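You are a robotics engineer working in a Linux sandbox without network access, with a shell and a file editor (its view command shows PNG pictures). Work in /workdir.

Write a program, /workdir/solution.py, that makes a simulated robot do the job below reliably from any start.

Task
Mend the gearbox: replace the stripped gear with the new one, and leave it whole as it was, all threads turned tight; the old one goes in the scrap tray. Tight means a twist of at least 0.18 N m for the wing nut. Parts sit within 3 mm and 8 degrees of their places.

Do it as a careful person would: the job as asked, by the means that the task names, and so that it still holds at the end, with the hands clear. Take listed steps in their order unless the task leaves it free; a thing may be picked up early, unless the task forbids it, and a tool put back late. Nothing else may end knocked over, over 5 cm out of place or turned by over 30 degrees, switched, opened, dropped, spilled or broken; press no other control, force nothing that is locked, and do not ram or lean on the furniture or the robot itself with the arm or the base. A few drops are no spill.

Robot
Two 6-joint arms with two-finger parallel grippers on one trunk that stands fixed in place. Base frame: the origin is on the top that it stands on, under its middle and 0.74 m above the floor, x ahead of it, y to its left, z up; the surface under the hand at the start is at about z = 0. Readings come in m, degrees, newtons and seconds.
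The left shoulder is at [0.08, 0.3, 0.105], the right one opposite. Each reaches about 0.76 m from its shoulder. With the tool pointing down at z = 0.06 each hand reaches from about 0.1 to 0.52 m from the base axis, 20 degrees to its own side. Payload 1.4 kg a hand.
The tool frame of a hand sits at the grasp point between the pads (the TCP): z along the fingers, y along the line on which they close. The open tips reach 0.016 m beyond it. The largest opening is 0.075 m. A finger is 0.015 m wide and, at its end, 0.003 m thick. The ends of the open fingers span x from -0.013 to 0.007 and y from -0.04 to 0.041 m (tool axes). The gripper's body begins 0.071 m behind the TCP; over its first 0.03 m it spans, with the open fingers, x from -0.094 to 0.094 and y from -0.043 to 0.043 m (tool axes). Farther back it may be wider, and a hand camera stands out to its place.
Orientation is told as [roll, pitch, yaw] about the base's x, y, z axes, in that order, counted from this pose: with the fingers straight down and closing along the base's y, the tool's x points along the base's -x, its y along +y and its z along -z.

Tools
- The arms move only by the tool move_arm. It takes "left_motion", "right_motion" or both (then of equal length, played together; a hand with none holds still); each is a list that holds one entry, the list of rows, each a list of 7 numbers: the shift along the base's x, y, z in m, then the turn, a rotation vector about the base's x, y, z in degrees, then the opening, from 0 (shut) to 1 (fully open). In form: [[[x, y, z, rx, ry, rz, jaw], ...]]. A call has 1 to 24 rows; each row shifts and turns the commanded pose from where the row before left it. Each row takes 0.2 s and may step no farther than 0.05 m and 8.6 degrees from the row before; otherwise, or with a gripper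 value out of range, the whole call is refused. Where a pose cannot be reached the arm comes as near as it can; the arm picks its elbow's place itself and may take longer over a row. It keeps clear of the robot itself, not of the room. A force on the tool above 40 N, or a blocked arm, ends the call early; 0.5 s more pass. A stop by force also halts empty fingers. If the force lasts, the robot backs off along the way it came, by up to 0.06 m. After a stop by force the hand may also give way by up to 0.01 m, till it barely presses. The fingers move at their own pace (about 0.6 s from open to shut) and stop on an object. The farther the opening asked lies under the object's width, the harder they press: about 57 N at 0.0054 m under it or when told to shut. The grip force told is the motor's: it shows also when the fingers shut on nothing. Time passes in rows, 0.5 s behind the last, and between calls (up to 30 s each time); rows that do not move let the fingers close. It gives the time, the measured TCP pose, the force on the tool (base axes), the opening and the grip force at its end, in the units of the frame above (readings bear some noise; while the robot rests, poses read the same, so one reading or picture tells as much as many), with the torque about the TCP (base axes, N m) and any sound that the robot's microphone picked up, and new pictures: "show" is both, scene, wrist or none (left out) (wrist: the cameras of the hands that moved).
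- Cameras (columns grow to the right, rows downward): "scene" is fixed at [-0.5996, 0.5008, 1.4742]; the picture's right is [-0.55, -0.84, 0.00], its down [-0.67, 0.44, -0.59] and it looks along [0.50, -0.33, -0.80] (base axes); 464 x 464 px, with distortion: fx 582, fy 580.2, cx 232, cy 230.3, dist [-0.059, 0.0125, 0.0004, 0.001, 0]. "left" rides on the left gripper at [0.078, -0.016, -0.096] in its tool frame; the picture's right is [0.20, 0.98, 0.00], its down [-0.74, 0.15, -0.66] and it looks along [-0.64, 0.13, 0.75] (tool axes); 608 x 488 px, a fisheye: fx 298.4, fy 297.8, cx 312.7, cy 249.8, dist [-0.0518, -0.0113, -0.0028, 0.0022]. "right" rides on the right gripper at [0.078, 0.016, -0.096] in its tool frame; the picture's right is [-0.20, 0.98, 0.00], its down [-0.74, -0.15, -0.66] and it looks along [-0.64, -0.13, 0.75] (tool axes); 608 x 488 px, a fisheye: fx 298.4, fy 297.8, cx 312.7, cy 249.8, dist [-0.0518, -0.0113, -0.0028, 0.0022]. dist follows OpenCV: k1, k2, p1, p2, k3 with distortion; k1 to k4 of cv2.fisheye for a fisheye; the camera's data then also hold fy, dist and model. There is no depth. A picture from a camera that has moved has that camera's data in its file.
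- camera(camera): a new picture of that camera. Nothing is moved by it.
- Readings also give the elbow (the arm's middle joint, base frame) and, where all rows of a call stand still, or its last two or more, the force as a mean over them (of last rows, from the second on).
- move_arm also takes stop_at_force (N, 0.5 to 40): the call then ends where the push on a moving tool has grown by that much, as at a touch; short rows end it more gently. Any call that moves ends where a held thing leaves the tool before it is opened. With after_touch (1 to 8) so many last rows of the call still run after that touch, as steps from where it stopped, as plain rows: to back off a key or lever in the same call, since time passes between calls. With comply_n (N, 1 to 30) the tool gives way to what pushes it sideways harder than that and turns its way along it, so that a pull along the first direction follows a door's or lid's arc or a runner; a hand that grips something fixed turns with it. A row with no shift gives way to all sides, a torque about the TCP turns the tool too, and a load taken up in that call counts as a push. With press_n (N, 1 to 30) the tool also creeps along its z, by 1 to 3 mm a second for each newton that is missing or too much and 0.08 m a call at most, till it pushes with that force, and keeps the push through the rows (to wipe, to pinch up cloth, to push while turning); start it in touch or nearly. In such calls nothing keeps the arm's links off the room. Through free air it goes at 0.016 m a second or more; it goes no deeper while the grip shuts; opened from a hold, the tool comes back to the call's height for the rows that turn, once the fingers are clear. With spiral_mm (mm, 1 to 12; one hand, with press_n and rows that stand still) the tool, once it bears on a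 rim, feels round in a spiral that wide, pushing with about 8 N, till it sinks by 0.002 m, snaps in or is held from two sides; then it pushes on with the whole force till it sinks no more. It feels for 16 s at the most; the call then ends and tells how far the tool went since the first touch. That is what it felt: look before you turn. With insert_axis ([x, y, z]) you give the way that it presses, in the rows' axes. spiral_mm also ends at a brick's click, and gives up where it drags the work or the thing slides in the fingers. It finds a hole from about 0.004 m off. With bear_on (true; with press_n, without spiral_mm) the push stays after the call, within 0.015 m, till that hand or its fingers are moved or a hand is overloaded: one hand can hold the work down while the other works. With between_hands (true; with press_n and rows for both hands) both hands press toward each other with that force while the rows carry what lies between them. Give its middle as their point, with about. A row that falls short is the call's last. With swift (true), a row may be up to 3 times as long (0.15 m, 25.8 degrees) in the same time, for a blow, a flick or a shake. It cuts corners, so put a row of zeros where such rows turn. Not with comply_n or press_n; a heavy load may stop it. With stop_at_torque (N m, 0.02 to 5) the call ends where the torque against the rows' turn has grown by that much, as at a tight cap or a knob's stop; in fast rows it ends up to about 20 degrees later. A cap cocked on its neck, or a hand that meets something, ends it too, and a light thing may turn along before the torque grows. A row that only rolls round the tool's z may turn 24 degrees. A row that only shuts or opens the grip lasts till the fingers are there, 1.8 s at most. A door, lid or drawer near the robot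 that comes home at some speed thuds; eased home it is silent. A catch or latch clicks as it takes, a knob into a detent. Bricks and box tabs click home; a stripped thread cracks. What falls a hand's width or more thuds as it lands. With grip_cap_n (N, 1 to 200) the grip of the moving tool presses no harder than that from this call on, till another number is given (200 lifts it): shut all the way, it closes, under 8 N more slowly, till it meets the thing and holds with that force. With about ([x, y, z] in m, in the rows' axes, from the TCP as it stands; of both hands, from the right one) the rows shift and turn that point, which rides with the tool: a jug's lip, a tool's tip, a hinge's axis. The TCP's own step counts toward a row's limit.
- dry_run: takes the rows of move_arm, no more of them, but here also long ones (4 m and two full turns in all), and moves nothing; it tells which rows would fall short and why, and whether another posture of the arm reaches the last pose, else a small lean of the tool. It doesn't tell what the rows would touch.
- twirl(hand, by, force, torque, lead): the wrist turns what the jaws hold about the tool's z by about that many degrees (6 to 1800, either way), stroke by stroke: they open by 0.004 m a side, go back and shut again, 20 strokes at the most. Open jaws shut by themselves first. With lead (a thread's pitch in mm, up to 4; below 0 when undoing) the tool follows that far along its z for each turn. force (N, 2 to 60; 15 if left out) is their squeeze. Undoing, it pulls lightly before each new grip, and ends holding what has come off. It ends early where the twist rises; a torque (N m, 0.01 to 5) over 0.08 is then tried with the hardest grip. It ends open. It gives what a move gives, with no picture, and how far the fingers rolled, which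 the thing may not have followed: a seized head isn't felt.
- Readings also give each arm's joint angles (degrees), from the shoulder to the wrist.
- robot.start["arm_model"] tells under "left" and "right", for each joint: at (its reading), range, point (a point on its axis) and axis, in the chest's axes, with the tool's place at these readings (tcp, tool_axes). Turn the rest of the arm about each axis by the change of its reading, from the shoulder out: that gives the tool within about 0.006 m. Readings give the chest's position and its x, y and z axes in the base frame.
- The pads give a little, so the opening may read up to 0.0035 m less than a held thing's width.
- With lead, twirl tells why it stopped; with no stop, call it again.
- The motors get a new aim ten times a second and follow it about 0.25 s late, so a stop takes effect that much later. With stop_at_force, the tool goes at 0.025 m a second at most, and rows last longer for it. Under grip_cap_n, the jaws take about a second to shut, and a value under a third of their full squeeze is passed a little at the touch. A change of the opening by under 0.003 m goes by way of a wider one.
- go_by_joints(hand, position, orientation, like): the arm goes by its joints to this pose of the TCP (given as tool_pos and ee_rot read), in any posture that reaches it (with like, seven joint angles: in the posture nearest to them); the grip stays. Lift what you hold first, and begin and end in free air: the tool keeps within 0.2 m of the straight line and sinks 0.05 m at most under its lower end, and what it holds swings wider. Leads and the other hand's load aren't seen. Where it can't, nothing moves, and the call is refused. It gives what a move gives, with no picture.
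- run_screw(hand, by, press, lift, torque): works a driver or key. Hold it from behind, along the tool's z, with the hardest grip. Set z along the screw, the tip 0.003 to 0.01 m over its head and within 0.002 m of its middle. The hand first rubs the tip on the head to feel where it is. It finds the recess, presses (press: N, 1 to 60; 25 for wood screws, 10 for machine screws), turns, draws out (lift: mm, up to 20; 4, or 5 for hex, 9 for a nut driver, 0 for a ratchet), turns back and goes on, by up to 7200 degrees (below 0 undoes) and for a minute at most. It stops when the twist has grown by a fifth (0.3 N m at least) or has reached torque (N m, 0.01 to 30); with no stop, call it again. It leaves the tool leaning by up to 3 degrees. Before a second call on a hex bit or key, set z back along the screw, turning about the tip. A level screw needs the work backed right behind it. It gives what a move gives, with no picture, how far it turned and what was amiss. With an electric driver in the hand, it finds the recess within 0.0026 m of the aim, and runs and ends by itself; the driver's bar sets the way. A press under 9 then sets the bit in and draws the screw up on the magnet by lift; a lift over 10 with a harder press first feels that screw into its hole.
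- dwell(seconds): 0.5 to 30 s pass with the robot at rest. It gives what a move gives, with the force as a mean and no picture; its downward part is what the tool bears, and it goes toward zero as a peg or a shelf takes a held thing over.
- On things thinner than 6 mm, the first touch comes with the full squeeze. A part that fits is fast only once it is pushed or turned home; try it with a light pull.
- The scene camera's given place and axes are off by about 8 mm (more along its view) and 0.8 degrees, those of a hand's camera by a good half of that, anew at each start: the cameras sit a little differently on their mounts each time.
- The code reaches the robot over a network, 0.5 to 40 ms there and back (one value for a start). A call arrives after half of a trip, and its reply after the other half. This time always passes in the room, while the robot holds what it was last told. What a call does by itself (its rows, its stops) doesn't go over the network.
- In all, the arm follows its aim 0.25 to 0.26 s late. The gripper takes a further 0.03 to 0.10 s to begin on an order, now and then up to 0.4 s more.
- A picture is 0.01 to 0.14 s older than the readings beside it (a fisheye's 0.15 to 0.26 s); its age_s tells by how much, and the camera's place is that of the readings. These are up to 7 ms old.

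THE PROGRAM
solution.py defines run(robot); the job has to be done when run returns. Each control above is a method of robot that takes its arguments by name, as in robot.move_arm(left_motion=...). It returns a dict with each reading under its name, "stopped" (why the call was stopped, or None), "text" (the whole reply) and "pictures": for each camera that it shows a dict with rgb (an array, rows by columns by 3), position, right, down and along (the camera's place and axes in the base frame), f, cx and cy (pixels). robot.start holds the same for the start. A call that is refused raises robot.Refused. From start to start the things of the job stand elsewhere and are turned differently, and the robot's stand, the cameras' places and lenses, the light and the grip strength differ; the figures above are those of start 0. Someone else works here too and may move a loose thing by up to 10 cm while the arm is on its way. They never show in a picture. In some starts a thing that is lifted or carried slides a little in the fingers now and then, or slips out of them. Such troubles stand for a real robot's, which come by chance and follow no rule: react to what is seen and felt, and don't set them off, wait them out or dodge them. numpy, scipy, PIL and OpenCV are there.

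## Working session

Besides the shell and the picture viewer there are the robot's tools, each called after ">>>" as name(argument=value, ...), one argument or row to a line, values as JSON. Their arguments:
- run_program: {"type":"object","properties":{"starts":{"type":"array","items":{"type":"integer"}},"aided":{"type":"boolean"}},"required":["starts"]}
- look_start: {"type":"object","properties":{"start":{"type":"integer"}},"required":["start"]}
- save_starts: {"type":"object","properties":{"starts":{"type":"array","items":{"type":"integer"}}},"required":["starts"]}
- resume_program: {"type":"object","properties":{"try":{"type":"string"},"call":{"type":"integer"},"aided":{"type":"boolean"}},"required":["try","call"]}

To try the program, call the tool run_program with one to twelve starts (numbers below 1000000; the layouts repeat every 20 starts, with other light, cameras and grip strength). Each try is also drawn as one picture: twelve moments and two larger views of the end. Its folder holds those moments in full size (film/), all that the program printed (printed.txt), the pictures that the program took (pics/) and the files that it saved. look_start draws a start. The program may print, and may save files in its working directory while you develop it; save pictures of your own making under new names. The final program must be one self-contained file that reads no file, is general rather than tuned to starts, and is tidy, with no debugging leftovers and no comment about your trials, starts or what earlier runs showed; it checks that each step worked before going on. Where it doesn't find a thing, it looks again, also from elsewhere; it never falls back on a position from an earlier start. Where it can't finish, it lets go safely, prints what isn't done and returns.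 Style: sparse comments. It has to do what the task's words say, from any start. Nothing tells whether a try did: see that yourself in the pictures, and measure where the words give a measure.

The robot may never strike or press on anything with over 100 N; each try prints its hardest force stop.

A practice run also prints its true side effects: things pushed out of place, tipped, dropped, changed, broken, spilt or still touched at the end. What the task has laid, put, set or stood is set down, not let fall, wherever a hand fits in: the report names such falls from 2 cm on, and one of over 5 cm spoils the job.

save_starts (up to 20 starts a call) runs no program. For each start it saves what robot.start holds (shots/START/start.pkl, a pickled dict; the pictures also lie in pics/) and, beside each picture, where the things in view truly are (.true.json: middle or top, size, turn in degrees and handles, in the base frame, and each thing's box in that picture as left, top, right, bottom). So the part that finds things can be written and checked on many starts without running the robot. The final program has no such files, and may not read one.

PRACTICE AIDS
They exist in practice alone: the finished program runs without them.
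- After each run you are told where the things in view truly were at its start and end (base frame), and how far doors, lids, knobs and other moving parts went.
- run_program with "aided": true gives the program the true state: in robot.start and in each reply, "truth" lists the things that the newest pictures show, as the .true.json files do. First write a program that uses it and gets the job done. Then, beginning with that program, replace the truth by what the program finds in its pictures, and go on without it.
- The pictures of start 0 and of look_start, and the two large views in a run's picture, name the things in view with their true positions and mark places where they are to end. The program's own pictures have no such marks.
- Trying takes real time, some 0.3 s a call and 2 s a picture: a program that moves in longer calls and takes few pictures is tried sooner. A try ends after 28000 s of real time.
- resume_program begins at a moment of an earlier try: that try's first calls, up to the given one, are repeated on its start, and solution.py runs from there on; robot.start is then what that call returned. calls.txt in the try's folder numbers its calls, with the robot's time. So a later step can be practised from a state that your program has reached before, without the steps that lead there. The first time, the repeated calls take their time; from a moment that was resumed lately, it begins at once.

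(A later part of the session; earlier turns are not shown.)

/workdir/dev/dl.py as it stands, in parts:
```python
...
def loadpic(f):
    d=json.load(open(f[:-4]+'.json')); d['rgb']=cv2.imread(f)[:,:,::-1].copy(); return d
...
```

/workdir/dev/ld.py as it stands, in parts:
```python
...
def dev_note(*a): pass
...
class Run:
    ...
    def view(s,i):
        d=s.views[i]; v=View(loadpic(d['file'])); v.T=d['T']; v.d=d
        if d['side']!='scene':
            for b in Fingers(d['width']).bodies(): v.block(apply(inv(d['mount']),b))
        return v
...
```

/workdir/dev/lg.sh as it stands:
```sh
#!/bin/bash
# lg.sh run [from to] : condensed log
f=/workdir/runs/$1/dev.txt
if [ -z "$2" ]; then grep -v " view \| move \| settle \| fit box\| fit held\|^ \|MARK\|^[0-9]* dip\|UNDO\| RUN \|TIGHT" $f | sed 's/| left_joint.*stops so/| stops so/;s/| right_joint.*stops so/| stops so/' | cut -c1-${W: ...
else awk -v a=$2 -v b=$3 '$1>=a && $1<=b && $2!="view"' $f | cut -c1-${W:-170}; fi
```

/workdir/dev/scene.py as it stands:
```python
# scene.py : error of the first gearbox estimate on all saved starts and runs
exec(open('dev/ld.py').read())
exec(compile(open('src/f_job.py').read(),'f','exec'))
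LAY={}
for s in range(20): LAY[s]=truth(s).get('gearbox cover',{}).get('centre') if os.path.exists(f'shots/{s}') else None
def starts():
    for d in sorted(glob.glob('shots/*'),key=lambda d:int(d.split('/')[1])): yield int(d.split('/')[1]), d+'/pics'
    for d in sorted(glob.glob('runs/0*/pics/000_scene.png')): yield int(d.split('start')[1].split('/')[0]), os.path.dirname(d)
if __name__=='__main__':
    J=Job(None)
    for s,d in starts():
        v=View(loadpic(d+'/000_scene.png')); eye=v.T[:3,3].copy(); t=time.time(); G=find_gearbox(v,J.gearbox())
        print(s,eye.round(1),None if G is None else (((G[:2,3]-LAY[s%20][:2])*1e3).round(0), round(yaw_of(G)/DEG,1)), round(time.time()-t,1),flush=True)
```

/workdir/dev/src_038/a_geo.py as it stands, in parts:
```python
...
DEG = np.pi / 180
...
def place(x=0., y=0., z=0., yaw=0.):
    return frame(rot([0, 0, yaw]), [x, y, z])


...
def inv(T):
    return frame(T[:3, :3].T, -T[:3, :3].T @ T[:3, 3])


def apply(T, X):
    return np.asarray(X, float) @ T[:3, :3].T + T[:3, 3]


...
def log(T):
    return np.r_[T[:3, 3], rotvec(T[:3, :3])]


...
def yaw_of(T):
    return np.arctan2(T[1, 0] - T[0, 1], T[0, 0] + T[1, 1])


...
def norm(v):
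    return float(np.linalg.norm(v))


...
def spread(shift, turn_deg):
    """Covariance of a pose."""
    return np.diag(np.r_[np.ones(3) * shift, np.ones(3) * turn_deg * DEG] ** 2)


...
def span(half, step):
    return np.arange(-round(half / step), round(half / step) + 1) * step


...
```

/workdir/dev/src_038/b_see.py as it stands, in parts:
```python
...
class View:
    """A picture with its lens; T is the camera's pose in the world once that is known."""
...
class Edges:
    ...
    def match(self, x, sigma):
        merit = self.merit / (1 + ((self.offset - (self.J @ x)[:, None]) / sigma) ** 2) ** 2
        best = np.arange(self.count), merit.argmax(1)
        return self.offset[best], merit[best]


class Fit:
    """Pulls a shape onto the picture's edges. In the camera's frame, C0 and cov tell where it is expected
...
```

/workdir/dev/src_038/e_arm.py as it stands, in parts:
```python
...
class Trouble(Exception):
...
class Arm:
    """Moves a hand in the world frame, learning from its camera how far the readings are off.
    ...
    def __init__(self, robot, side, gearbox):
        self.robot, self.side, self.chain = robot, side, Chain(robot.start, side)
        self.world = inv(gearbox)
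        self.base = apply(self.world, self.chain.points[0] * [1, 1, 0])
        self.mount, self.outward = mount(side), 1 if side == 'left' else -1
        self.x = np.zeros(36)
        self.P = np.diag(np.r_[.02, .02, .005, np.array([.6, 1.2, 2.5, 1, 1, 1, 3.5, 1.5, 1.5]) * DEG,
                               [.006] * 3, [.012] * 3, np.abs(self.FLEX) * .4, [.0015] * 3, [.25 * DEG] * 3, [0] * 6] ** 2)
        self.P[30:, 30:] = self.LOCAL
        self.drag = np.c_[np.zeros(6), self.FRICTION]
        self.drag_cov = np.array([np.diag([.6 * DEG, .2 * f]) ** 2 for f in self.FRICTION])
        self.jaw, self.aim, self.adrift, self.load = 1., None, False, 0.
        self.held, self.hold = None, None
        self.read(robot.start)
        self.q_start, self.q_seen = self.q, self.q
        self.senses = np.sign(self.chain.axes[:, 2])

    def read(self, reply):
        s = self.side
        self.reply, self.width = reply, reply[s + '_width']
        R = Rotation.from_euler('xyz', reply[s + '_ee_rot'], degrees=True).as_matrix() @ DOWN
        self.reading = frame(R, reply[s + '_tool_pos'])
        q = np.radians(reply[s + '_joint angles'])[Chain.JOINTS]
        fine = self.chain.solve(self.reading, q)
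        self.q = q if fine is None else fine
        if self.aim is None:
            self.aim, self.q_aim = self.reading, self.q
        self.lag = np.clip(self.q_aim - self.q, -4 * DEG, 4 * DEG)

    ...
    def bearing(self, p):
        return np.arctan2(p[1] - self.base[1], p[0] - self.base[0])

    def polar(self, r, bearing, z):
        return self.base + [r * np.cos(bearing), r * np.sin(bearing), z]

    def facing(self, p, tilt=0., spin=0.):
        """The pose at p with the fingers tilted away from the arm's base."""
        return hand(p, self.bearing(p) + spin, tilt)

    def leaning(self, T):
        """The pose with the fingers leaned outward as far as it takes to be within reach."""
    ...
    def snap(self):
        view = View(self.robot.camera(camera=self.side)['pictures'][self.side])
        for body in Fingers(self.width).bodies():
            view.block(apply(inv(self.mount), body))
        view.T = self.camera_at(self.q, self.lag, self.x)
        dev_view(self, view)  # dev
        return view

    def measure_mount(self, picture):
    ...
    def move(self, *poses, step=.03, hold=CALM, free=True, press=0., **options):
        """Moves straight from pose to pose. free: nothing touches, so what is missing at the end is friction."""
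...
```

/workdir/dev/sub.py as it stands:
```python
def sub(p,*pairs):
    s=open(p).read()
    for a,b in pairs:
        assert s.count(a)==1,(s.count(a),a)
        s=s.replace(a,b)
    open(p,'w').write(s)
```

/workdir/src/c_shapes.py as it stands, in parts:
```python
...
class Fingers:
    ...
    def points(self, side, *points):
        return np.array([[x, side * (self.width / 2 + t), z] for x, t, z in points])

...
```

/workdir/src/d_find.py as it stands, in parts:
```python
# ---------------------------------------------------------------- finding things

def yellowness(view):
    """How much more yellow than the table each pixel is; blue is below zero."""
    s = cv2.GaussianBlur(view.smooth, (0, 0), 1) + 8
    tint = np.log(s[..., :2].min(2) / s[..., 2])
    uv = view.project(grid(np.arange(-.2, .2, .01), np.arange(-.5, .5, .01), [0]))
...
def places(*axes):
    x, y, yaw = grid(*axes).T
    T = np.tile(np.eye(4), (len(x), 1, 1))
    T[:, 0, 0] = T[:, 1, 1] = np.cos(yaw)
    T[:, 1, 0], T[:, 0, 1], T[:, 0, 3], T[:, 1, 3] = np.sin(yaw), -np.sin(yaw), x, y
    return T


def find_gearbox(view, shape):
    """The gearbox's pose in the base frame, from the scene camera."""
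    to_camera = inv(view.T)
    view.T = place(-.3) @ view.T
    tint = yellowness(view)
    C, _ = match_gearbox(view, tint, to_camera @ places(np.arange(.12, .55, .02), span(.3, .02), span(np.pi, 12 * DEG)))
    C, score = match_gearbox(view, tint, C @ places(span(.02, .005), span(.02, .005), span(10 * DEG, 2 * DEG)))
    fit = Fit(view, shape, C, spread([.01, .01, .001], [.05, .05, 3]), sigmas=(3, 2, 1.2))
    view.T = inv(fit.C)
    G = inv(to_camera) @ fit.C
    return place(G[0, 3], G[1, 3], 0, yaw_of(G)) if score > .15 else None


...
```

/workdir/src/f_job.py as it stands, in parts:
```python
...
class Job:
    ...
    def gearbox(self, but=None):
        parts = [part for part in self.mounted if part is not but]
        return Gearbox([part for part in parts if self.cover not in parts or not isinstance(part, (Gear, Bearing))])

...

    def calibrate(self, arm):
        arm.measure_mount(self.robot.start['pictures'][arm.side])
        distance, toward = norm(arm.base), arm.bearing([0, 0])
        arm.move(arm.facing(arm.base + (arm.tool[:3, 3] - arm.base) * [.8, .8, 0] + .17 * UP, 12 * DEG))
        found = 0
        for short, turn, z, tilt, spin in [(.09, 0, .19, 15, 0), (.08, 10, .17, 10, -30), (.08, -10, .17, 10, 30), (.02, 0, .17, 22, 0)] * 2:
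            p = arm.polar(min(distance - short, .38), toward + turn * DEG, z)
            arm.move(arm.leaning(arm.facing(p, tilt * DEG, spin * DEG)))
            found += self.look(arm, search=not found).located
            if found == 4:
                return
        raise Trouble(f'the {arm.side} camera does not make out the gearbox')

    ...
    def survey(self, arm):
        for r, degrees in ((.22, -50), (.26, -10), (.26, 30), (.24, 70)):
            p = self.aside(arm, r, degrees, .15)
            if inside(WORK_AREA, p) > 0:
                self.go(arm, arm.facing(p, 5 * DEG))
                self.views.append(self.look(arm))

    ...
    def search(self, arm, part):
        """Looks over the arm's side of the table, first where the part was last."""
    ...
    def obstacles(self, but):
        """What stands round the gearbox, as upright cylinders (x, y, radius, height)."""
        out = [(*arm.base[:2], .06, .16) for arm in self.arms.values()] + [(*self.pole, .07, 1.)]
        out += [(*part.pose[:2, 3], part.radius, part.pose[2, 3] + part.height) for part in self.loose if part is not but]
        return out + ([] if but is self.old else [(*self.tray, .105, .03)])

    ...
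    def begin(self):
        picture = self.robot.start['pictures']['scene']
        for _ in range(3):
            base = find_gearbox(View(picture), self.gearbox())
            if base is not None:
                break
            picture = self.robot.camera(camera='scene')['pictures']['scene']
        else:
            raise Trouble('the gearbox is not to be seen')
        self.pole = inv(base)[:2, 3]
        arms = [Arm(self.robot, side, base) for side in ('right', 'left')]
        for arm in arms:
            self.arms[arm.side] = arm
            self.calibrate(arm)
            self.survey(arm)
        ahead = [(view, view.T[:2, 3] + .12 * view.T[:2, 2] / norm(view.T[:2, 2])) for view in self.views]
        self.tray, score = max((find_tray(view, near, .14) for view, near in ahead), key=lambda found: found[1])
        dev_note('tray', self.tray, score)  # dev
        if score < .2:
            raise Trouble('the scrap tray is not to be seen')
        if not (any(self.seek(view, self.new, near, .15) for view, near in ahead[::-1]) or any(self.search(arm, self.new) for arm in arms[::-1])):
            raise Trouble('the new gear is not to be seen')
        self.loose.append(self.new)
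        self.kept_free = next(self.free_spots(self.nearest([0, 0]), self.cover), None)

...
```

```bash
cd /workdir; python dev/scene.py 2>&1 | sed 's/array//' | paste - - | cut -c1-150
```

```text
0 [-0.6  0.5  1.5] (([-10.,   6.]), np.float64(0.1)) 0.2	1 [ 0.1 -0.5  0.8] (([-2., -8.]), np.float64(0.1)) 0.2
2 [ 0.1 -0.2  1. ] (([12., -9.]), np.float64(0.1)) 0.2	3 [0.1 0.1 1.1] (([15.,  9.]), np.float64(0.3)) 0.2
4 [-0.3  0.5  1.2] (([ -7., -29.]), np.float64(-1.0)) 0.2	5 [0.1 0.8 0.4] (([ 8., -9.]), np.float64(0.8)) 0.2
6 [-0.4  0.6  1. ] (([ 5., -4.]), np.float64(0.1)) 0.2	7 [-0.2  0.3  0.9] (([-2.,  6.]), np.float64(0.1)) 0.2
8 [-0.1 -0.5  0.8] (([7., 0.]), np.float64(0.1)) 0.2	9 [-0.1 -0.   1.4] (([ 9., -4.]), np.float64(-0.4)) 0.2
10 [0.1 0.7 1.1] (([  2., -23.]), np.float64(0.3)) 0.2	11 [-0.1 -0.4  1.4] (([ -8., -17.]), np.float64(0.4)) 0.2
12 [-0.2 -0.3  0.9] (([4., 3.]), np.float64(0.8)) 0.2	13 [ 0.1 -0.1  1. ] (([9., 4.]), np.float64(-0.3)) 0.2
14 [ 0.1 -0.5  0.8] (([ 6., 11.]), np.float64(-0.2)) 0.2	15 [ 0.1 -0.   1. ] (([12., -1.]), np.float64(-1.2)) 0.2
16 [ 0. -0.  1.] (([  3., -12.]), np.float64(-0.1)) 0.2	17 [0.2 0.8 0.4] (([ 7., 21.]), np.float64(0.8)) 0.2
18 [ 0.  -0.1  1. ] (([ 2., 12.]), np.float64(0.9)) 0.2	19 [0.1 0.  1. ] (([6., 1.]), np.float64(1.5)) 0.2
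1000 [ 0.1 -0.   1. ] (([-20.,  -3.]), np.float64(0.4)) 0.2	1001 [-0.1  0.   0.6] (([3., 9.]), np.float64(0.3)) 0.2
1002 [-0.1 -0.1  1.3] (([ 5., 11.]), np.float64(-0.4)) 0.2	1003 [-0.   0.3  1. ] (([ 25., -12.]), np.float64(0.8)) 0.2
1004 [-0.2 -0.2  1.4] (([-6., 14.]), np.float64(0.7)) 0.2	1005 [-0.  -0.1  1. ] (([-9., -4.]), np.float64(0.0)) 0.2
1006 [ 0.  -0.   1.1] (([  8., -15.]), np.float64(0.1)) 0.2	1007 [-0.4  1.   1.2] (([ 9., 28.]), np.float64(1.1)) 0.2
1008 [ 0.1 -0.1  1. ] (([-2., -8.]), np.float64(-0.3)) 0.2	1009 [-0.2  0.4  0.8] (([-2.,  9.]), np.float64(0.2)) 0.2
1010 [0.1 0.1 1. ] (([-4.,  5.]), np.float64(0.4)) 0.2	1011 [0. 0. 1.] (([  6., -19.]), np.float64(-0.5)) 0.2
1012 [-0.1 -0.1  1.4] (([-18.,  17.]), np.float64(-0.3)) 0.2	1013 [-0.6  0.9  1.2] (([1., 2.]), np.float64(-0.6)) 0.2
1014 [ 0.1 -0.1  1. ] (([-6.,  3.]), np.float64(-0.8)) 0.2	1015 [ 0.2 -0.1  1. ] (([-10.,  -3.]), np.float64(1.2)) 0.2
1016 [-0.  0.  1.] (([-9., 14.]), np.float64(-0.4)) 0.2	1017 [0.  0.1 1. ] (([-5., -9.]), np.float64(-0.3)) 0.2
1018 [ 0.  -0.   1.1] (([14.,  2.]), np.float64(0.0)) 0.2	1019 [0.1 0.  1. ] (([  0., -17.]), np.float64(0.0)) 0.2
Traceback (most recent call last):	  File "/workdir/dev/scene.py", line 12, in <module>
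  File "<string>", line 5, in loadpic	FileNotFoundError: [Errno 2] No such file or directory: 'runs/002_start1/pics/000_scene.json'
```

```bash
cd /workdir && cat > dev/hand0.py <<'EOF'
exec(open('dev/scene.py').read().split("if __name__")[0])
J=Job(None); E=[]
_mg=match_gearbox
def match_gearbox(*a):
    global SC
    C,SC=_mg(*a); return C,SC
for d in sorted(glob.glob('runs/03[89]_*')):
    R=Run(os.path.basename(d)); s=int(d.split('start')[1]); row=[]
    for side in ('right','left'):
        for i in [i for i,v in enumerate(R.views) if v['side']==side][:4]:
            v=R.view(i); v.T=View(loadpic(R.views[i]['file'])).T
            G=find_gearbox(v,J.gearbox())
            e=[np.nan]*3 if G is None else [*((G[:2,3]-LAY[s%20][:2])*1e3), yaw_of(G)/DEG]
            E.append([s,i,*e,SC,R.views[i]['fits'][0]['score']])
E=np.array(E); print(len(E)); d=np.hypot(E[:,2],E[:,3])
print('pos',np.nanpercentile(d,[50,90,99,100]),'yaw',np.nanpercentile(abs(E[:,4]),[50,90,99,100]),'score',np.percentile(E[:,5],[0,1,10,50]),'edge',np.percentile(E[E[:,0]!=165,6],[0,1,10,50]))
print(E[~((d<45)&(abs(E[:,4])<8))].round(2)); print(E[E[:,0]==165].round(2))
J=Job(None)
for d in sorted(glob.glob('runs/03[89]_*')):
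    s=int(d.split('start')[1]); v=View(loadpic(d+'/pics/000_scene.png')); G=find_gearbox(v,J.gearbox()); print(s,round(norm(G[:2,3]-LAY[s%20][:2])*1e3),round(yaw_of(G)/DEG),round(float(SC),2),end=' | ')
EOF
python dev/hand0.py
```

```text
188
pos [ 9.6867 23.1901 39.2218 58.8624] yaw [  2.1384  17.5293  81.6137 168.9841] score [0.2665 0.2863 0.3349 0.4119] edge [0.5996 0.6005 0.6267 0.6711]
[[149.    10.    19.88 -13.55  -9.87   0.44   0.66]
 [150.     3.     7.45  -2.03  25.6    0.36   0.6 ]
 [150.     9.     3.46 -11.43 168.98   0.27   0.7 ]
 [151.     3.     7.49  19.44  20.45   0.38   0.63]
 [151.     9.     2.64  18.2  -80.95   0.29   0.68]
 [152.     2.    -4.43   4.24   8.69   0.31   0.65]
 [153.     3.     2.87   7.49  22.43   0.36   0.65]
 [154.     1.    -7.04   6.55  -8.74   0.41   0.7 ]
 [154.     3.    -3.13  12.73  11.97   0.35   0.69]
 [155.     2.     0.93   9.29  14.25   0.33   0.7 ]
 [156.     2.     2.33  -1.18   8.08   0.33   0.69]
 [156.     3.    -2.78  -0.48  17.25   0.37   0.7 ]
 [157.     2.     4.65   4.27  19.44   0.33   0.67]
 [157.     3.    15.47  15.51  25.22   0.38   0.67]
 [158.     0.     4.39 -23.61  18.     0.4    0.67]
 [158.     2.     6.23 -20.02   9.93   0.33   0.7 ]
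 [158.     3.     5.18 -22.34  21.12   0.38   0.68]
 [159.     2.     3.13   2.81   9.01   0.34   0.66]
 [159.     3.     1.59   5.03  23.75   0.38   0.67]
 [159.     8.    -6.02  22.32 -25.85   0.33   0.64]
 [160.     2.    -1.36  28.41  12.14   0.33   0.66]
 [160.     3.    -8.54  21.73  17.43   0.34   0.63]
 [161.     0.     0.05  -1.23  21.57   0.35   0.68]
 [161.     2.     2.76  -2.71  17.76   0.32   0.66]
 [162.     2.     0.95  -1.33  12.91   0.31   0.68]
 [163.     2.     5.73  -2.3    9.7    0.37   0.67]
 [164.     3.    22.7   54.31   9.76   0.38   0.65]
 [164.     9.    -4.73   0.2  -34.11   0.29   0.66]
 [165.     2.     9.64  -1.31   9.49   0.33   0.41]
 [165.     3.     9.26  -2.31  15.45   0.36   0.44]
 [166.     2.     2.61  27.33  15.07   0.35   0.67]
 [166.     3.     8.47  36.27  25.61   0.36   0.64]
 [167.     2.     2.32   9.9   17.32   0.33   0.69]
 [167.     3.     9.18  24.58  25.01   0.38   0.67]
 [169.     2.     7.9   20.67  11.46   0.35   0.66]
 [170.     3.     6.74 -15.53  23.93   0.42   0.64]
 [171.     3.     6.19  21.43  21.63   0.38   0.67]
 [171.     9.     2.04   2.79 -86.06   0.27   0.65]]
[[165.     0.     5.18  -5.63  -0.68   0.37   0.45]
 [165.     1.     2.47  -9.32  -0.66   0.46   0.4 ]
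 [165.     2.     9.64  -1.31   9.49   0.33   0.41]
 [165.     3.     9.26  -2.31  15.45   0.36   0.44]]
148 4 -1 0.45 | 149 8 1 0.45 | 150 15 0 0.44 | 151 36 0 0.48 | 152 3 1 0.41 | 153 28 -1 0.44 | 154 17 0 0.41 | 155 23 1 0.34 | 156 6 -1 0.44 | 157 11 1 0.43 | 158 7 0 0.47 | 159 13 1 0.46 | 160 3 0 0.46 | 161 10 0 0.48 | 162 18 0 0.43 | 163 14 0 0.45 | 164 19 0 0.42 | 165 23 169 0.25 | 166 3 0 0.43 | 167 12 0 0.45 | 168 5 1 0.48 | 169 8 -2 0.46 | 170 28 0 0.32 | 171 14 0 0.44 | 
```

```bash
cd /workdir && python - <<'EOF'
import glob,re,numpy as np
S=[]
for f in sorted(glob.glob('runs/0[2-3]*/dev.txt')):
    L=open(f,errors='ignore').read().splitlines()
    if not L or not L[0].startswith('1 '): continue
    seen={}; side=None
    for l in L[:200]:
        w=l.split()
        if len(w)>3 and w[1]=='view': side=w[3]
        if len(w)>3 and w[1:3]==['fit','box'] and side:
            seen.setdefault(side,[]).append(float(w[3]))
    for s,v in seen.items(): S.append((v[0],max(v[:4]),f.split('/')[1],s))
S.sort(); print(len(S)); print(S[:10]); print(np.percentile([s[0] for s in S],[5,25,50]))
EOF
```

```text
279
[(0.44, 0.53, '021_start38', 'right'), (0.45, 0.45, '039_start165', 'right'), (0.51, 0.68, '028_start118', 'right'), (0.61, 0.62, '037_start11', 'left'), (0.61, 0.63, '038_start155', 'left'), (0.61, 0.66, '038_start149', 'left'), (0.61, 0.68, '023_start74', 'right'), (0.61, 0.7, '038_start157', 'left'), (0.63, 0.68, '032_start0', 'right'), (0.64, 0.66, '026_start0', 'right')]
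[0.64 0.67 0.69]
```

```bash
cd /workdir && for r in 021_start38 028_start118; do echo $r; grep "fit box" runs/$r/dev.txt | head -9; tail -2 runs/$r/dev.txt | cut -c1-150; ls runs/$r/pics 2>/dev/null | wc -l; done
```

```text
021_start38
3 fit box 0.44 686 [ -5.06 -40.04  -7.52  -3.06   1.47  -5.33]
5 fit box 0.53 706 [ 1.38  1.24  0.58 -0.25 -0.59  4.21]
7 fit box 0.41 685 [-2.65 -2.54 -1.14 -0.06 -0.14  0.72]
9 fit box 0.45 682 [ 0.61  1.36  0.22  0.01 -0.17  0.23]
11 fit box 0.34 337 [ 1.78 -0.07  3.47 -0.04 -0.38  0.28]
13 fit box 0.5 188 [ 0.61  0.21 -0.36 -0.35 -0.55  0.43]
15 fit box 0.0 0 [-0.  0.  0.  0.  0.  0.]
18 fit box 0.68 655 [-12.76  -7.63  -7.22   2.22   1.26  -2.87]
20 fit box 0.69 669 [-0.98 -1.23  0.48 -0.32  0.47 -0.11]
337 move 10 [ 0.14 -0.19 -0.21 -0.47 -0.11 -0.66] [ 3.  -0.6  1.5 -0.4 -0.9  0.6] [-3.1, 2.4, -2.5] 
338 real 982 sim 496.1
0
028_start118
3 fit box 0.51 706 [-16.31 -21.96  -7.84  -2.97   0.91   0.65]
5 fit box 0.62 703 [ 1.5  -0.73  1.21  0.24 -0.15 -0.75]
7 fit box 0.65 678 [ 2.87  0.29 -0.91 -0.1   0.67 -1.31]
9 fit box 0.68 678 [-0.2   0.34 -1.4  -0.2  -0.12  0.3 ]
11 fit box 0.67 328 [-0.62 -0.19 -0.95 -0.09  0.04 -0.06]
13 fit box 0.57 202 [-2.39 -2.07 -1.72 -0.24  0.04  0.09]
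15 fit box 0.0 0 [0. 0. 0. 0. 0. 0.]
18 fit box 0.68 669 [-23.36   9.02  -6.95   2.25   1.35  -2.63]
20 fit box 0.6 729 [-1.05 -0.66  0.15 -0.19  0.24  0.15]
549 move 13 [ 0.02  0.2  -0.3   0.27 -0.3   0.01] [ 0.6 -0.9  0.6 -0.4  0.  -0.1] [3.4, 0.6, 2.1] 
549 real 1638 sim 995.7
0
```

```bash
cd /workdir && python - <<'EOF'
exec(open('dev/sub.py').read())
sub('src/d_find.py',
('''    """The gearbox's pose in the base frame, from the scene camera."""
    to_camera = inv(view.T)
    view.T = place(-.3) @ view.T
    tint = yellowness(view)
    C, _ = match_gearbox(view, tint, to_camera @ places(np.arange(.12, .55, .02), span(.3, .02), span(np.pi, 12 * DEG)))
    C, score = match_gearbox(view, tint, C @ places(span(.02, .005), span(.02, .005), span(10 * DEG, 2 * DEG)))
    fit = Fit(view, shape, C, spread([.01, .01, .001], [.05, .05, 3]), sigmas=(3, 2, 1.2))
    view.T = inv(fit.C)
    G = inv(to_camera) @ fit.C
    return place(G[0, 3], G[1, 3], 0, yaw_of(G)) if score > .15 else None
''','''    """The gearbox's pose in the base frame, in which the view's pose is given too. Close up, its edges tell how it is turned."""
    camera, view.T = view.T, inv(AHEAD) @ view.T
    tint = yellowness(view)
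    C, _ = match_gearbox(view, tint, inv(camera) @ places(np.arange(.12, .55, .02), span(.3, .02), span(np.pi, 12 * DEG)))
    C, score = match_gearbox(view, tint, C @ places(span(.02, .005), span(.02, .005), span(10 * DEG, 2 * DEG)))
    if view.fisheye:
        fits = [Fit(view, shape, C @ place(yaw=turn), spread(.02, [3, 3, 8]), sigmas=(10, 7, 4, 2, 1.2)) for turn in np.arange(0, 360, 12) * DEG]
        fit = max(fits, key=lambda fit: fit.score)
    else:
        fit = Fit(view, shape, C, spread([.01, .01, .001], [.05, .05, 3]), sigmas=(3, 2, 1.2))
    dev_fit('wide', view, fit, camera @ fit.C)  # dev
    G = camera @ fit.C
    return place(G[0, 3], G[1, 3], 0, yaw_of(G)) if score > .15 and (fit.score > .5 or not view.fisheye) else None
'''),
('''# ---------------------------------------------------------------- finding things

''','''# ---------------------------------------------------------------- finding things

AHEAD = place(.3)  # the middle of the table between the arms


'''))
sub('src/e_arm.py',
('''        self.world = inv(gearbox)
        self.base = apply(self.world, self.chain.points[0] * [1, 1, 0])
''','''        self.refer_to(gearbox)
'''),
('''    def read(self, reply):
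''','''    def refer_to(self, gearbox):
        self.world = inv(gearbox)
        self.base = apply(self.world, self.chain.points[0] * [1, 1, 0])

    def read(self, reply):
'''))
sub('src/f_job.py',
('''    def calibrate(self, arm):
        arm.measure_mount(self.robot.start['pictures'][arm.side])
        distance, toward = norm(arm.base), arm.bearing([0, 0])
''','''    def check_guess(self, arm):
        """Overrules the guess of where the gearbox stands if the hand's camera shows it elsewhere."""
        view = arm.snap()
        view.T = inv(arm.world) @ view.T
        seen = find_gearbox(view, self.gearbox())
        if seen is not None and (norm((arm.world @ seen)[:2, 3]) > .06 or abs(yaw_of(arm.world @ seen)) > 8 * DEG):
            dev_note('OVERRULED', log(arm.world @ seen))  # dev
            arm.refer_to(seen)

    def calibrate(self, arm):
        arm.measure_mount(self.robot.start['pictures'][arm.side])
'''),
('''            p = arm.polar(min(distance - short, .38), toward + turn * DEG, z)
            arm.move(arm.leaning(arm.facing(p, tilt * DEG, spin * DEG)))
''','''            p = arm.polar(min(norm(arm.base) - short, .38), arm.bearing([0, 0]) + turn * DEG, z)
            arm.move(arm.leaning(arm.facing(p, tilt * DEG, spin * DEG)))
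            if not found:
                self.check_guess(arm)
'''),
('''        picture = self.robot.start['pictures']['scene']
        for _ in range(3):
            base = find_gearbox(View(picture), self.gearbox())
            if base is not None:
                break
            picture = self.robot.camera(camera='scene')['pictures']['scene']
        else:
            raise Trouble('the gearbox is not to be seen')
        self.pole = inv(base)[:2, 3]
        arms = [Arm(self.robot, side, base) for side in ('right', 'left')]
        for arm in arms:
            self.arms[arm.side] = arm
            self.calibrate(arm)
            self.survey(arm)
''','''        guess = find_gearbox(View(self.robot.start['pictures']['scene']), self.gearbox())
        for side in ('right', 'left'):
            arm = self.arms[side] = Arm(self.robot, side, AHEAD if guess is None else guess)
            self.calibrate(arm)
            self.survey(arm)
            guess = inv(arm.world)
'''),
('''any(self.search(arm, self.new) for arm in arms[::-1])):''','''any(self.search(self.arms[side], self.new) for side in ('left', 'right'))):'''),
('''        out = [(*arm.base[:2], .06, .16) for arm in self.arms.values()] + [(*self.pole, .07, 1.)]
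''','''        out = [(*arm.base[:2], .06, .16) for arm in self.arms.values()] + [(*self.arms['left'].world[:2, 3], .07, 1.)]
'''))
EOF
grep -n "pole" src/*.py
cat > dev/hand1.py <<'EOF'
exec(open('dev/scene.py').read().split("if __name__")[0])
J=Job(None); E=[]
def dev_fit(n,v,f,d=None):
    global SC; SC=f.score
for d in sorted(glob.glob('runs/03[89]_*')):
    R=Run(os.path.basename(d)); s=int(d.split('start')[1])
    for side in ('right','left'):
        ids=[i for i,v in enumerate(R.views) if v['side']==side][:4]
        for i in ids[:1]+ids[1+s%3:2+s%3]:
            v=R.view(i); v.T=View(loadpic(R.views[i]['file'])).T; t=time.time()
            G=find_gearbox(v,J.gearbox())
            e=[np.nan]*3 if G is None else [*((G[:2,3]-LAY[s%20][:2])*1e3), yaw_of(G)/DEG]
            E.append([s,i,*e,SC,time.time()-t])
E=np.array(E); print(len(E)); d=np.hypot(E[:,2],E[:,3])
print('pos',np.nanpercentile(d,[50,90,99,100]),'yaw',np.nanpercentile(abs(E[:,4]),[50,90,99,100]),'score',np.percentile(E[:,5],[0,1,10,50]),'t',E[:,6].mean())
print(E[~((d<45)&(abs(E[:,4])<6))].round(2)); print(E[E[:,0]==165].round(2))
EOF
python dev/hand1.py
```

```text
94
pos [10.7354 23.0261 36.9128 38.6897] yaw [1.1861 3.7408 5.1307 5.1359] score [0.6027 0.6102 0.6365 0.6794] t 1.6068774892928752
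[]
[[165.     0.     4.61  -5.64  -0.34   0.7    1.57]
 [165.     1.     1.78  -9.27  -0.51   0.68   1.59]]
```

```bash
cd /workdir && W=150 dev/lg.sh 039_start170 124 141; echo ...; W=150 dev/lg.sh 039_start170 400 412
```

```text
125 move 5 [ 0.13  0.54 -0.17  0.31  0.08  0.21] [-1.   0.5 -1.7  0.7  0.3  0.1] [-0.4, 0.5, -2.5] 
126 fit box 0.48 247 [-0.98  0.46  0.6  -0.06 -0.05 -0.04]
126 fit first wing nut 0.74 168 [-133.34  114.45    0.67   -0.06    0.02    6.89]
126 MARK s2
126 STEP 2 take off the second wing nut 213.1
127 move 17 [-0.17 -0.02 -0.33  0.14 -0.45  0.32] [ 1.  -0.5  1.5 -0.4 -0.4  0.6] [-1.5, -1.8, -2.6] 
128 move 14 [-0.15  0.04 -0.23  0.07  0.49  0.2 ] [ 2.1 -1.7  0.9 -0.3 -0.4 -0.6] [3.7, 2.8, 1.6] 
129 fit box 0.68 555 [-1.1   0.88 -0.26 -0.   -0.08  0.23]
130 move 5 [-0.02 -0.7   0.59 -0.34 -0.12 -0.32] [-1.  -0.7  1.1  0.3 -0.4  0.4] [1.1, 0.0, 2.1] 
131 fit box 0.68 473 [-0.28  0.24  0.11  0.03 -0.06 -0.  ]
133 move 4 [ 0.01 -0.35  0.81 -0.31  0.2   0.18] [-1.8 -2.  -1.8 -0.3  0.  -0.2] [-1.9, -2.2, -1.4] 
133 settle [-1.8 -2.  -1.8 -0.3  0.  -0.2]
134 settle [-1.3 -0.8 -0.9  0.2  0.  -0. ]
135 MISS 0.0029 [ 1.5  0.8 -2.5]
137 fit box 0.64 453 [-0.43  0.31  0.2   0.06  0.21 -0.04]
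138 move 2 [-0.1   0.11 -0.35  0.01 -0.14  0.24] [ 1.4  0.7  1.   0.3 -0.  -0.4] [0.2, 0.6, 2.5] 
138 settle [ 1.4  0.7  1.   0.3 -0.  -0.4]
139 settle [ 1.2 -0.4  1.3  0.1 -0.  -0. ]
140 settle [ 0.6  0.   1.4  0.1  0.1 -0.6]
...
401 dip [-0.8  0.6 -0.3  1.4 -1.1  0.2] [-3.9, -3.0, 1.4] 
402 move 14 [-0.1  -0.2   0.39 -0.22 -0.71  0.76] [-1.1  1.2 -0.6  0.8  0.3 -1. ] [-1.5, -0.2, 0.7] 
403 move 3 [-0.03 -0.09 -1.64  1.5  -0.06 -0.49] [ 0.8  0.6  8.1  0.1 -0.1  0.5] [-2.1, -1.0, -13.6] 
403 PULL 0.9 [-2.1, -1.0, -13.6] []
405 move 9 [-0.21  0.34  0.28 -0.28 -0.37 -0.13] [ 0.1 -0.4 -3.1  0.2  0.5 -0.2] [-3.6, -3.0, -1.9] 
405 settle [ 0.1 -0.4 -3.1  0.2  0.5 -0.2]
406 settle [-0.5  0.6 -1.6  0.5  0.3 -0.3]
407 MISS 0.0029 [ 0.6  1.3 -3.5]
409 fit box 0.64 394 [ 0.25 -0.02 -0.37 -0.08  0.07 -0.22]
410 move 2 [-0.24  0.11  0.29 -0.09 -0.24 -0.29] [-0.  -1.5 -1.9  0.1  0.4 -0. ] [0.5, -0.5, 3.0] 
410 settle [-0.  -1.5 -1.9  0.1  0.4 -0. ]
411 settle [ 0.  -0.6 -1.6  0.   0.2  0.5]
412 settle [ 0.4 -0.5 -1.3  0.1  0.1  0.5]
```

```bash
cd /workdir && W=130 dev/lg.sh 039_start164 | sed -n '/STEP 6/,/STEP 7/p' | grep -v "fit " ; W=100 dev/lg.sh 039_start167 | grep "STEP"| awk '{printf "%s:%s ", $3,$1}'; echo; W=100 dev/lg.sh 039_start169 | grep "STEP"| awk '{printf "%s:%s ", $3,$1}'
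```

```text
244 GRASP True [ -3.  -0.  37.   1. -15.   4.] lean 15 clear 2
253 HELD 0.3
265 ENTER new gear [ -0.2  -0.8 117.4   0.3   1.  -59.7]
275 ENTER new gear [ -1.2   0.9 118.7   0.3   0.9 -60.4]
279 ENTER new gear [ -0.1  -0.4 120.5   0.3   0.7 -60.1]
289 ENTER new gear [ -1.3   1.1 120.4   0.5   1.7 -59.6]
299 ENTER new gear [  0.5   1.9 121.8   0.5   0.2 -60. ]
309 ENTER new gear [ -1.3  -0.3 119.4   0.3   1.  -60. ]
319 ENTER new gear [  0.7  -1.5 118.9   0.4   1.  -59.9]
329 ENTER new gear [ -2.2   2.6 122.3   0.5   0.9 -59.9]
331 MISFIT the new gear does not go home
342 GRASP True [ -3.  -0.  37.   1. -15.   4.] lean 15 clear 51
351 HELD 0.4
363 ENTER new gear [  1.2  -0.8 110.   -0.8   2.5 -59.9]
369 SEAT new gear [ -0.3   0.2  34.2  -0.3   0.6 -59.9] [3.4, -5.5, 4.1] []
0:34 1:54 2:117 3:185 4:206 5:225 6:248 7:313 8:356 9:390 10:508 11:595 
0:32 1:51 2:114 3:180 4:199 5:217 6:239 7:274 8:306 9:339 10:424 11:507 
```

```bash
cd /workdir && W=130 dev/lg.sh 039_start164 244 280; W=130 dev/lg.sh 039_start164 350 364; grep " view " runs/039_start164/dev.txt | awk '$1>240 && $1<366{printf "%s:%s ", $1,$3}'
```

```text
244 GRASP True [ -3.  -0.  37.   1. -15.   4.] lean 15 clear 2
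245 move 10 [ 0.05  0.31  0.13 -0.46 -0.06 -0.31] [ 1.  -0.9 -1.1  0.  -0.  -0.4] [1.8, 0.3, 2.1] 
246 fit box 0.56 328 [ 0.82 -0.68  0.02 -0.01  0.09  0.02]
246 fit new gear 0.67 374 [-145.1   275.12    3.88    0.48   -0.03   59.58]
247 move 4 [-0.13 -0.62 -0.03 -0.14 -0.16 -0.03] [ 1.1 -1.1  1.4 -0.7 -0.6  0.1] [0.4, 0.7, 2.8] 
248 fit box 0.5 252 [-0.28 -0.95  0.39  0.01  0.07 -0.1 ]
248 fit new gear 0.61 321 [-145.    275.48    3.3     0.35    0.11   60.4 ]
248 settle [ 1.3 -1.7 -1.6 -0.6 -0.5  0.8]
249 settle [ 0.5 -1.2  1.2 -1.  -1.1  0.4]
250 settle [-0.5  0.4 -0.7 -0.2 -0.2 -0.1]
252 fit held 0.67 275 [ 0.57 -0.22 -0.06  0.16  0.39  0.26]
252 fit box 0.51 251 [ 0.5  -0.13 -0.02  0.02  0.07  0.04]
253 move 4 [-0.07  0.41 -0.74  0.64 -0.04  0.29] [-0.1 -0.2  2.6  0.1  0.3  0.4] [-0.3, -0.1, -8.3] 
253 HELD 0.3
254 move 14 [-0.11  0.55 -0.58  1.01  0.11  0.05] [-0.4  3.  -2.   1.   0.6  0.2] [-4.2, 7.0, -10.0] 
255 fit held 0.66 276 [ 0.14 -0.08 -0.27  0.06 -0.19  0.15]
255 fit box 0.73 353 [-0.83 -0.32 -0.16  0.    0.17 -0.02]
256 move 2 [ 0.06  0.03 -0.22  0.44  0.03  0.09] [-1.3  0.9  0.6  0.3  0.2  0. ] [2.4, -4.5, -1.4] 
257 fit held 0.65 273 [-0.05 -0.02  0.03 -0.02 -0.    0.13]
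257 fit box 0.73 363 [ 0.77  0.45  0.14  0.07 -0.08  0.02]
257 settle [-1.   1.6 -1.3 -0.1 -0.3 -0.1]
258 settle [ 0.4 -1.1  4.8 -1.  -0.9 -0.1]
259 settle [-2.   1.1  0.2 -0.1 -0.4 -0.1]
260 settle [-0.2 -0.2  4.6 -0.8 -0.9 -0.5]
261 settle [-0.2  0.7  2.7 -0.6 -0.8 -0.5]
262 settle [-0.8  0.5  2.4 -0.4 -0.7 -0.6]
264 dip [-0.6  1.2  3.6 -0.5 -0.6 -0.4] [-1.8, 1.3, -5.6] 
265 fit held 0.66 275 [ 0.18 -0.11  0.02  0.04  0.2  -0.06]
265 fit box 0.72 381 [ 0.25  0.11  0.2   0.   -0.01  0.  ]
265 ENTER new gear [ -0.2  -0.8 117.4   0.3   1.  -59.7]
266 move 2 [-0.   -0.19 -0.67  0.63  0.05  0.12] [-0.7  1.1  4.4 -0.1 -0.1  0.2] [-0.5, 0.2, -8.3] 
267 fit held 0.66 274 [-0.35 -0.2   0.01  0.15 -0.36 -0.1 ]
267 fit box 0.69 368 [ 0.29 -0.42  0.02 -0.05 -0.03  0.02]
267 settle [-0.8  1.1  2.4 -0.4 -0.2  0.3]
268 settle [-0.4  0.9  0.8 -0.3 -0.3  0.4]
269 settle [-0.5  0.9  0.7 -0.2 -0.1  0.4]
270 settle [-0.3  0.9  0.7 -0.2 -0.2  0.4]
271 settle [-0.2  0.9  0.5 -0.2 -0.2  0.4]
272 settle [-0.1  1.   0.4 -0.2 -0.2  0.4]
274 dip [ 1.3 -0.3  2.6 -0.5 -0.4  0.5] [-3.0, 3.3, -7.1] 
275 fit held 0.66 275 [ 0.28  0.03 -0.02 -0.08  0.27  0.03]
275 fit box 0.66 380 [-0.57 -0.18 -0.16 -0.01  0.08 -0.05]
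275 ENTER new gear [ -1.2   0.9 118.7   0.3   0.9 -60.4]
276 move 2 [ 0.07 -0.18  0.02  0.03  0.15  0.06] [-0.4  0.2  1.3 -0.  -0.2  0. ] [1.7, -1.9, -5.6] 
277 fit held 0.65 275 [-0.16 -0.1   0.04  0.05 -0.11  0.01]
277 fit box 0.72 364 [ 0.31  0.23 -0.12  0.06 -0.03 -0.02]
277 settle [ 0.2 -0.3 -0.9 -0.4 -0.4 -0. ]
278 dip [ 0.5 -0.   0.6 -0.5 -0.6  0. ] [-3.8, 4.0, -6.4] 
279 fit held 0.67 275 [ 0.06 -0.21  0.01  0.15  0.04 -0.06]
279 fit box 0.72 376 [-0.15 -0.16  0.07 -0.03  0.04 -0.02]
279 ENTER new gear [ -0.1  -0.4 120.5   0.3   0.7 -60.1]
280 move 2 [ 0.02 -0.79  0.73 -0.54  0.   -0.01] [-0.4  0.2  2.8 -0.6 -0.4 -0. ] [-0.1, 0.2, -7.2] 
350 fit held 0.66 275 [ 0.56 -0.05  0.18  0.    0.46 -0.53]
350 fit box 0.4 94 [-0.25 -0.19  0.1  -0.    0.02 -0.04]
351 move 4 [ 0.18  0.19 -0.69  0.77 -0.08  0.4 ] [-0.2 -1.6  2.3 -0.2  0.4  0.2] [-0.4, -1.9, -7.9] 
351 HELD 0.4
352 move 15 [-0.6   0.93 -1.17  1.31  0.37 -0.33] [ 5.4  5.6 -2.   1.3  0.2  0.6] [-6.3, 7.0, -9.3] 
353 fit held 0.66 274 [-0.   -0.1  -0.19  0.06 -0.22 -0.15]
353 fit box 0.76 352 [ 0.12  0.5  -0.1   0.07  0.01  0.02]
354 move 3 [ 0.31  0.2   0.09  0.38 -0.02  0.21] [-3.8 -0.5 -2.2  0.5  0.5 -0.2] [-1.1, -0.6, -3.1] 
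355 fit held 0.65 275 [-0.07 -0.04  0.01 -0.   -0.07 -0.13]
355 fit box 0.73 358 [-0.09 -0.2   0.13 -0.01  0.04  0.01]
355 settle [-4.2 -0.3 -4.1  0.2  0.2 -0.1]
356 settle [-0.8  1.5 -2.5  0.8 -1.1  0.3]
357 settle [-1.6  0.6 -2.2  0.7 -1.   0.2]
358 settle [-0.6  1.3 -2.2  0.8 -1.4  0.3]
359 settle [-1.3  1.2 -2.1  0.9 -1.5  0.2]
360 settle [-1.2  1.2 -1.9  1.  -1.5  0. ]
362 dip [-3.2  1.1 11.  -0.5 -2.6 -0.4] [-1.9, 2.5, -4.7] 
363 fit held 0.68 275 [-0.05 -0.16  0.02  0.09 -0.06 -0.17]
363 fit box 0.73 391 [ 0.39  0.04  0.1  -0.03 -0.01  0.05]
363 ENTER new gear [  1.2  -0.8 110.   -0.8   2.5 -59.9]
364 move 9 [ 0.2  -1.42  0.2  -0.16  0.33 -0.43] [-0.4 -0.5  9.9 -0.9 -1.3 -0.6] [4.5, -6.2, -2.9] 
241:49 246:50 248:51 252:52 255:53 257:54 265:55 267:56 275:57 277:58 279:59 281:60 289:61 291:62 299:63 301:64 309:65 311:66 319:67 321:68 329:69 331:70 334:71 339:72 341:73 344:74 346:75 350:76 353:77 355:78 363:79 365:80 
```

```bash
cd /workdir && python - <<'EOF'
import glob,re,numpy as np,collections
st=collections.defaultdict(list)
for f in sorted(glob.glob('runs/0[23][3789]_start1??/dev.txt')):
    L=open(f,errors='ignore').read().splitlines(); dip=None; per=collections.defaultdict(list)
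    for l in L:
        if ' dip ' in l: dip=l
        m=re.match(r'\d+ ENTER (.*) \[(.*)\]',l)
        if m:
            v=np.array(m[2].split(),float); F=eval(re.search(r'\] (\[.*?\])',dip)[1]); per[m[1]].append((v[2],F[2]))
    for k,v in per.items(): st[k].append((f.split('start')[1][:3],v))
for k,v in st.items():
    print(k,'attempts',collections.Counter(len(x[1]) for x in v),'first z',np.percentile([x[1][0][0] for x in v],[0,25,50,75,90,100]))
    print('   ',[(s,[(float(a),b) for a,b in x]) for s,x in v if len(x)>2])
print([(s,float(x[0][0]),x[0][1]) for s,x in st['new gear']])
EOF
```

```text
new gear attempts Counter({1: 54, 2: 2, 3: 1, 9: 1, 4: 1}) first z [107.2  112.35 113.1  114.85 116.7  118.6 ]
    [('150', [(117.5, -6.7), (119.2, -6.4), (116.8, -6.5)]), ('164', [(117.4, -5.6), (118.7, -7.1), (120.5, -6.4), (120.4, -4.1), (121.8, -3.8), (119.4, -4.3), (118.9, -3.9), (122.3, -4.4), (110.0, -4.7)]), ('167', [(118.6, -2.5), (119.2, -6.2), (117.4, -7.1), (116.5, -2.4)])]
bearing attempts Counter({1: 58, 2: 1}) first z [107.   111.45 112.9  114.65 116.22 117.7 ]
    []
cover attempts Counter({1: 59}) first z [109.6  111.65 113.3  114.6  115.7  116.8 ]
    []
cap attempts Counter({1: 48, 2: 6, 3: 2, 4: 1}) first z [110.6  112.8  113.7  114.8  117.94 118.7 ]
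    [('104', [(118.2, 0.7), (118.2, -0.6), (115.0, -2.6)]), ('129', [(117.2, 1.9), (117.4, 1.0), (117.0, -1.0)]), ('166', [(118.7, 0.2), (118.9, 0.9), (118.4, 1.0), (110.2, -1.1)])]
[('100', 112.7, -5.5), ('101', 112.9, -3.7), ('102', 112.4, -6.2), ('103', 113.1, -4.0), ('104', 111.0, -5.0), ('105', 115.1, -4.9), ('106', 113.4, -2.4), ('107', 110.2, -6.5), ('108', 113.7, -4.5), ('109', 116.3, -4.5), ('110', 112.8, -3.1), ('111', 107.2, -4.6), ('112', 113.8, -5.2), ('113', 112.2, -6.1), ('114', 113.1, -6.0), ('115', 113.3, -3.5), ('116', 114.6, -4.4), ('117', 114.0, -5.9), ('118', 111.9, -4.9), ('119', 114.7, -5.2), ('120', 112.5, -5.1), ('121', 111.7, -3.9), ('122', 111.1, -7.1), ('123', 112.2, -2.6), ('124', 117.9, -6.3), ('125', 113.0, -2.9), ('126', 109.8, -6.2), ('127', 117.3, -2.9), ('128', 112.0, -5.7), ('129', 112.9, -4.2), ('130', 114.5, -6.6), ('131', 113.8, -7.4), ('132', 112.4, -3.2), ('133', 115.4, -7.5), ('134', 113.1, -5.7), ('135', 113.9, -4.2), ('148', 116.7, -4.4), ('149', 111.9, -4.0), ('150', 117.5, -6.7), ('151', 116.7, -1.6), ('152', 112.5, -4.4), ('153', 116.2, -5.6), ('154', 112.6, -6.8), ('155', 116.7, -2.0), ('156', 115.6, -2.9), ('157', 111.8, -4.8), ('158', 114.1, -4.3), ('159', 116.3, -3.8), ('160', 114.6, -4.3), ('161', 112.3, -5.9), ('162', 113.5, -6.3), ('163', 111.8, -4.3), ('164', 117.4, -5.6), ('166', 112.9, -3.6), ('167', 118.6, -2.5), ('168', 110.5, -5.5), ('169', 114.5, -6.1), ('170', 113.1, -5.5), ('171', 115.0, -2.1)]
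```

```bash
cd /workdir && ls && ls dev src exp runs | head -120 && wc -l src/*
```

```text
dev
exp
lay.py
pics
runs
shots
solution.py
src
start0
dev:
ba.py
ba1.pkl
ba2.pkl
ba2.py
build.py
cam.py
chk.py
dl.py
ev.py
fallen.py
final_034.py
fing.pkl
fing.py
fit.py
gb.py
hand0.py
hand1.py
hooks.py
kin.py
ld.py
lg.sh
lib0.py
lib1.py
mont.py
nut.py
plan.py
scene.py
slide.py
slips.py
sm.sh
src_024
src_027
src_033
src_034
src_034pre
src_038
sub.py

exp:
drop.py
drop2.py
drop3.py
drop4.py
e1.py
e10.py
e11.py
e12.py
e13.py
e14.py
e15.py
e2.py
e3.py
e4.py
e5.py
e6.py
e7.py
e8.py
e9.py
full.py
lag.py
lib2.py
sync.py

runs:
002_start1
003_start16
004_start16
004_start2
004_start4
004_start7
005_start13
005_start16
005_start19
005_start2
005_start5
005_start8
006_start2
007_start2
008_start2
009_start2
010_start0
010_start1
010_start3
010_start4
011_start2
012_start2
013_start2
014_start2
015_start2
016_start2
017_start0
017_start17
017_start4
017_start8
018_start0
019_start8
020_start4
021_start20
021_start23
021_start24
021_start38
022_start43
022_start45
023_start60
023_start63
023_start66
023_start67
023_start69
023_start71
023_start74
023_start78
024_start81
024_start82
024_start84
024_start85
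024_start88
024_start90
024_start92
024_start93
  159 src/a_geo.py
  232 src/b_see.py
  172 src/c_shapes.py
  200 src/d_find.py
  357 src/e_arm.py
  703 src/f_job.py
 1823 total
```

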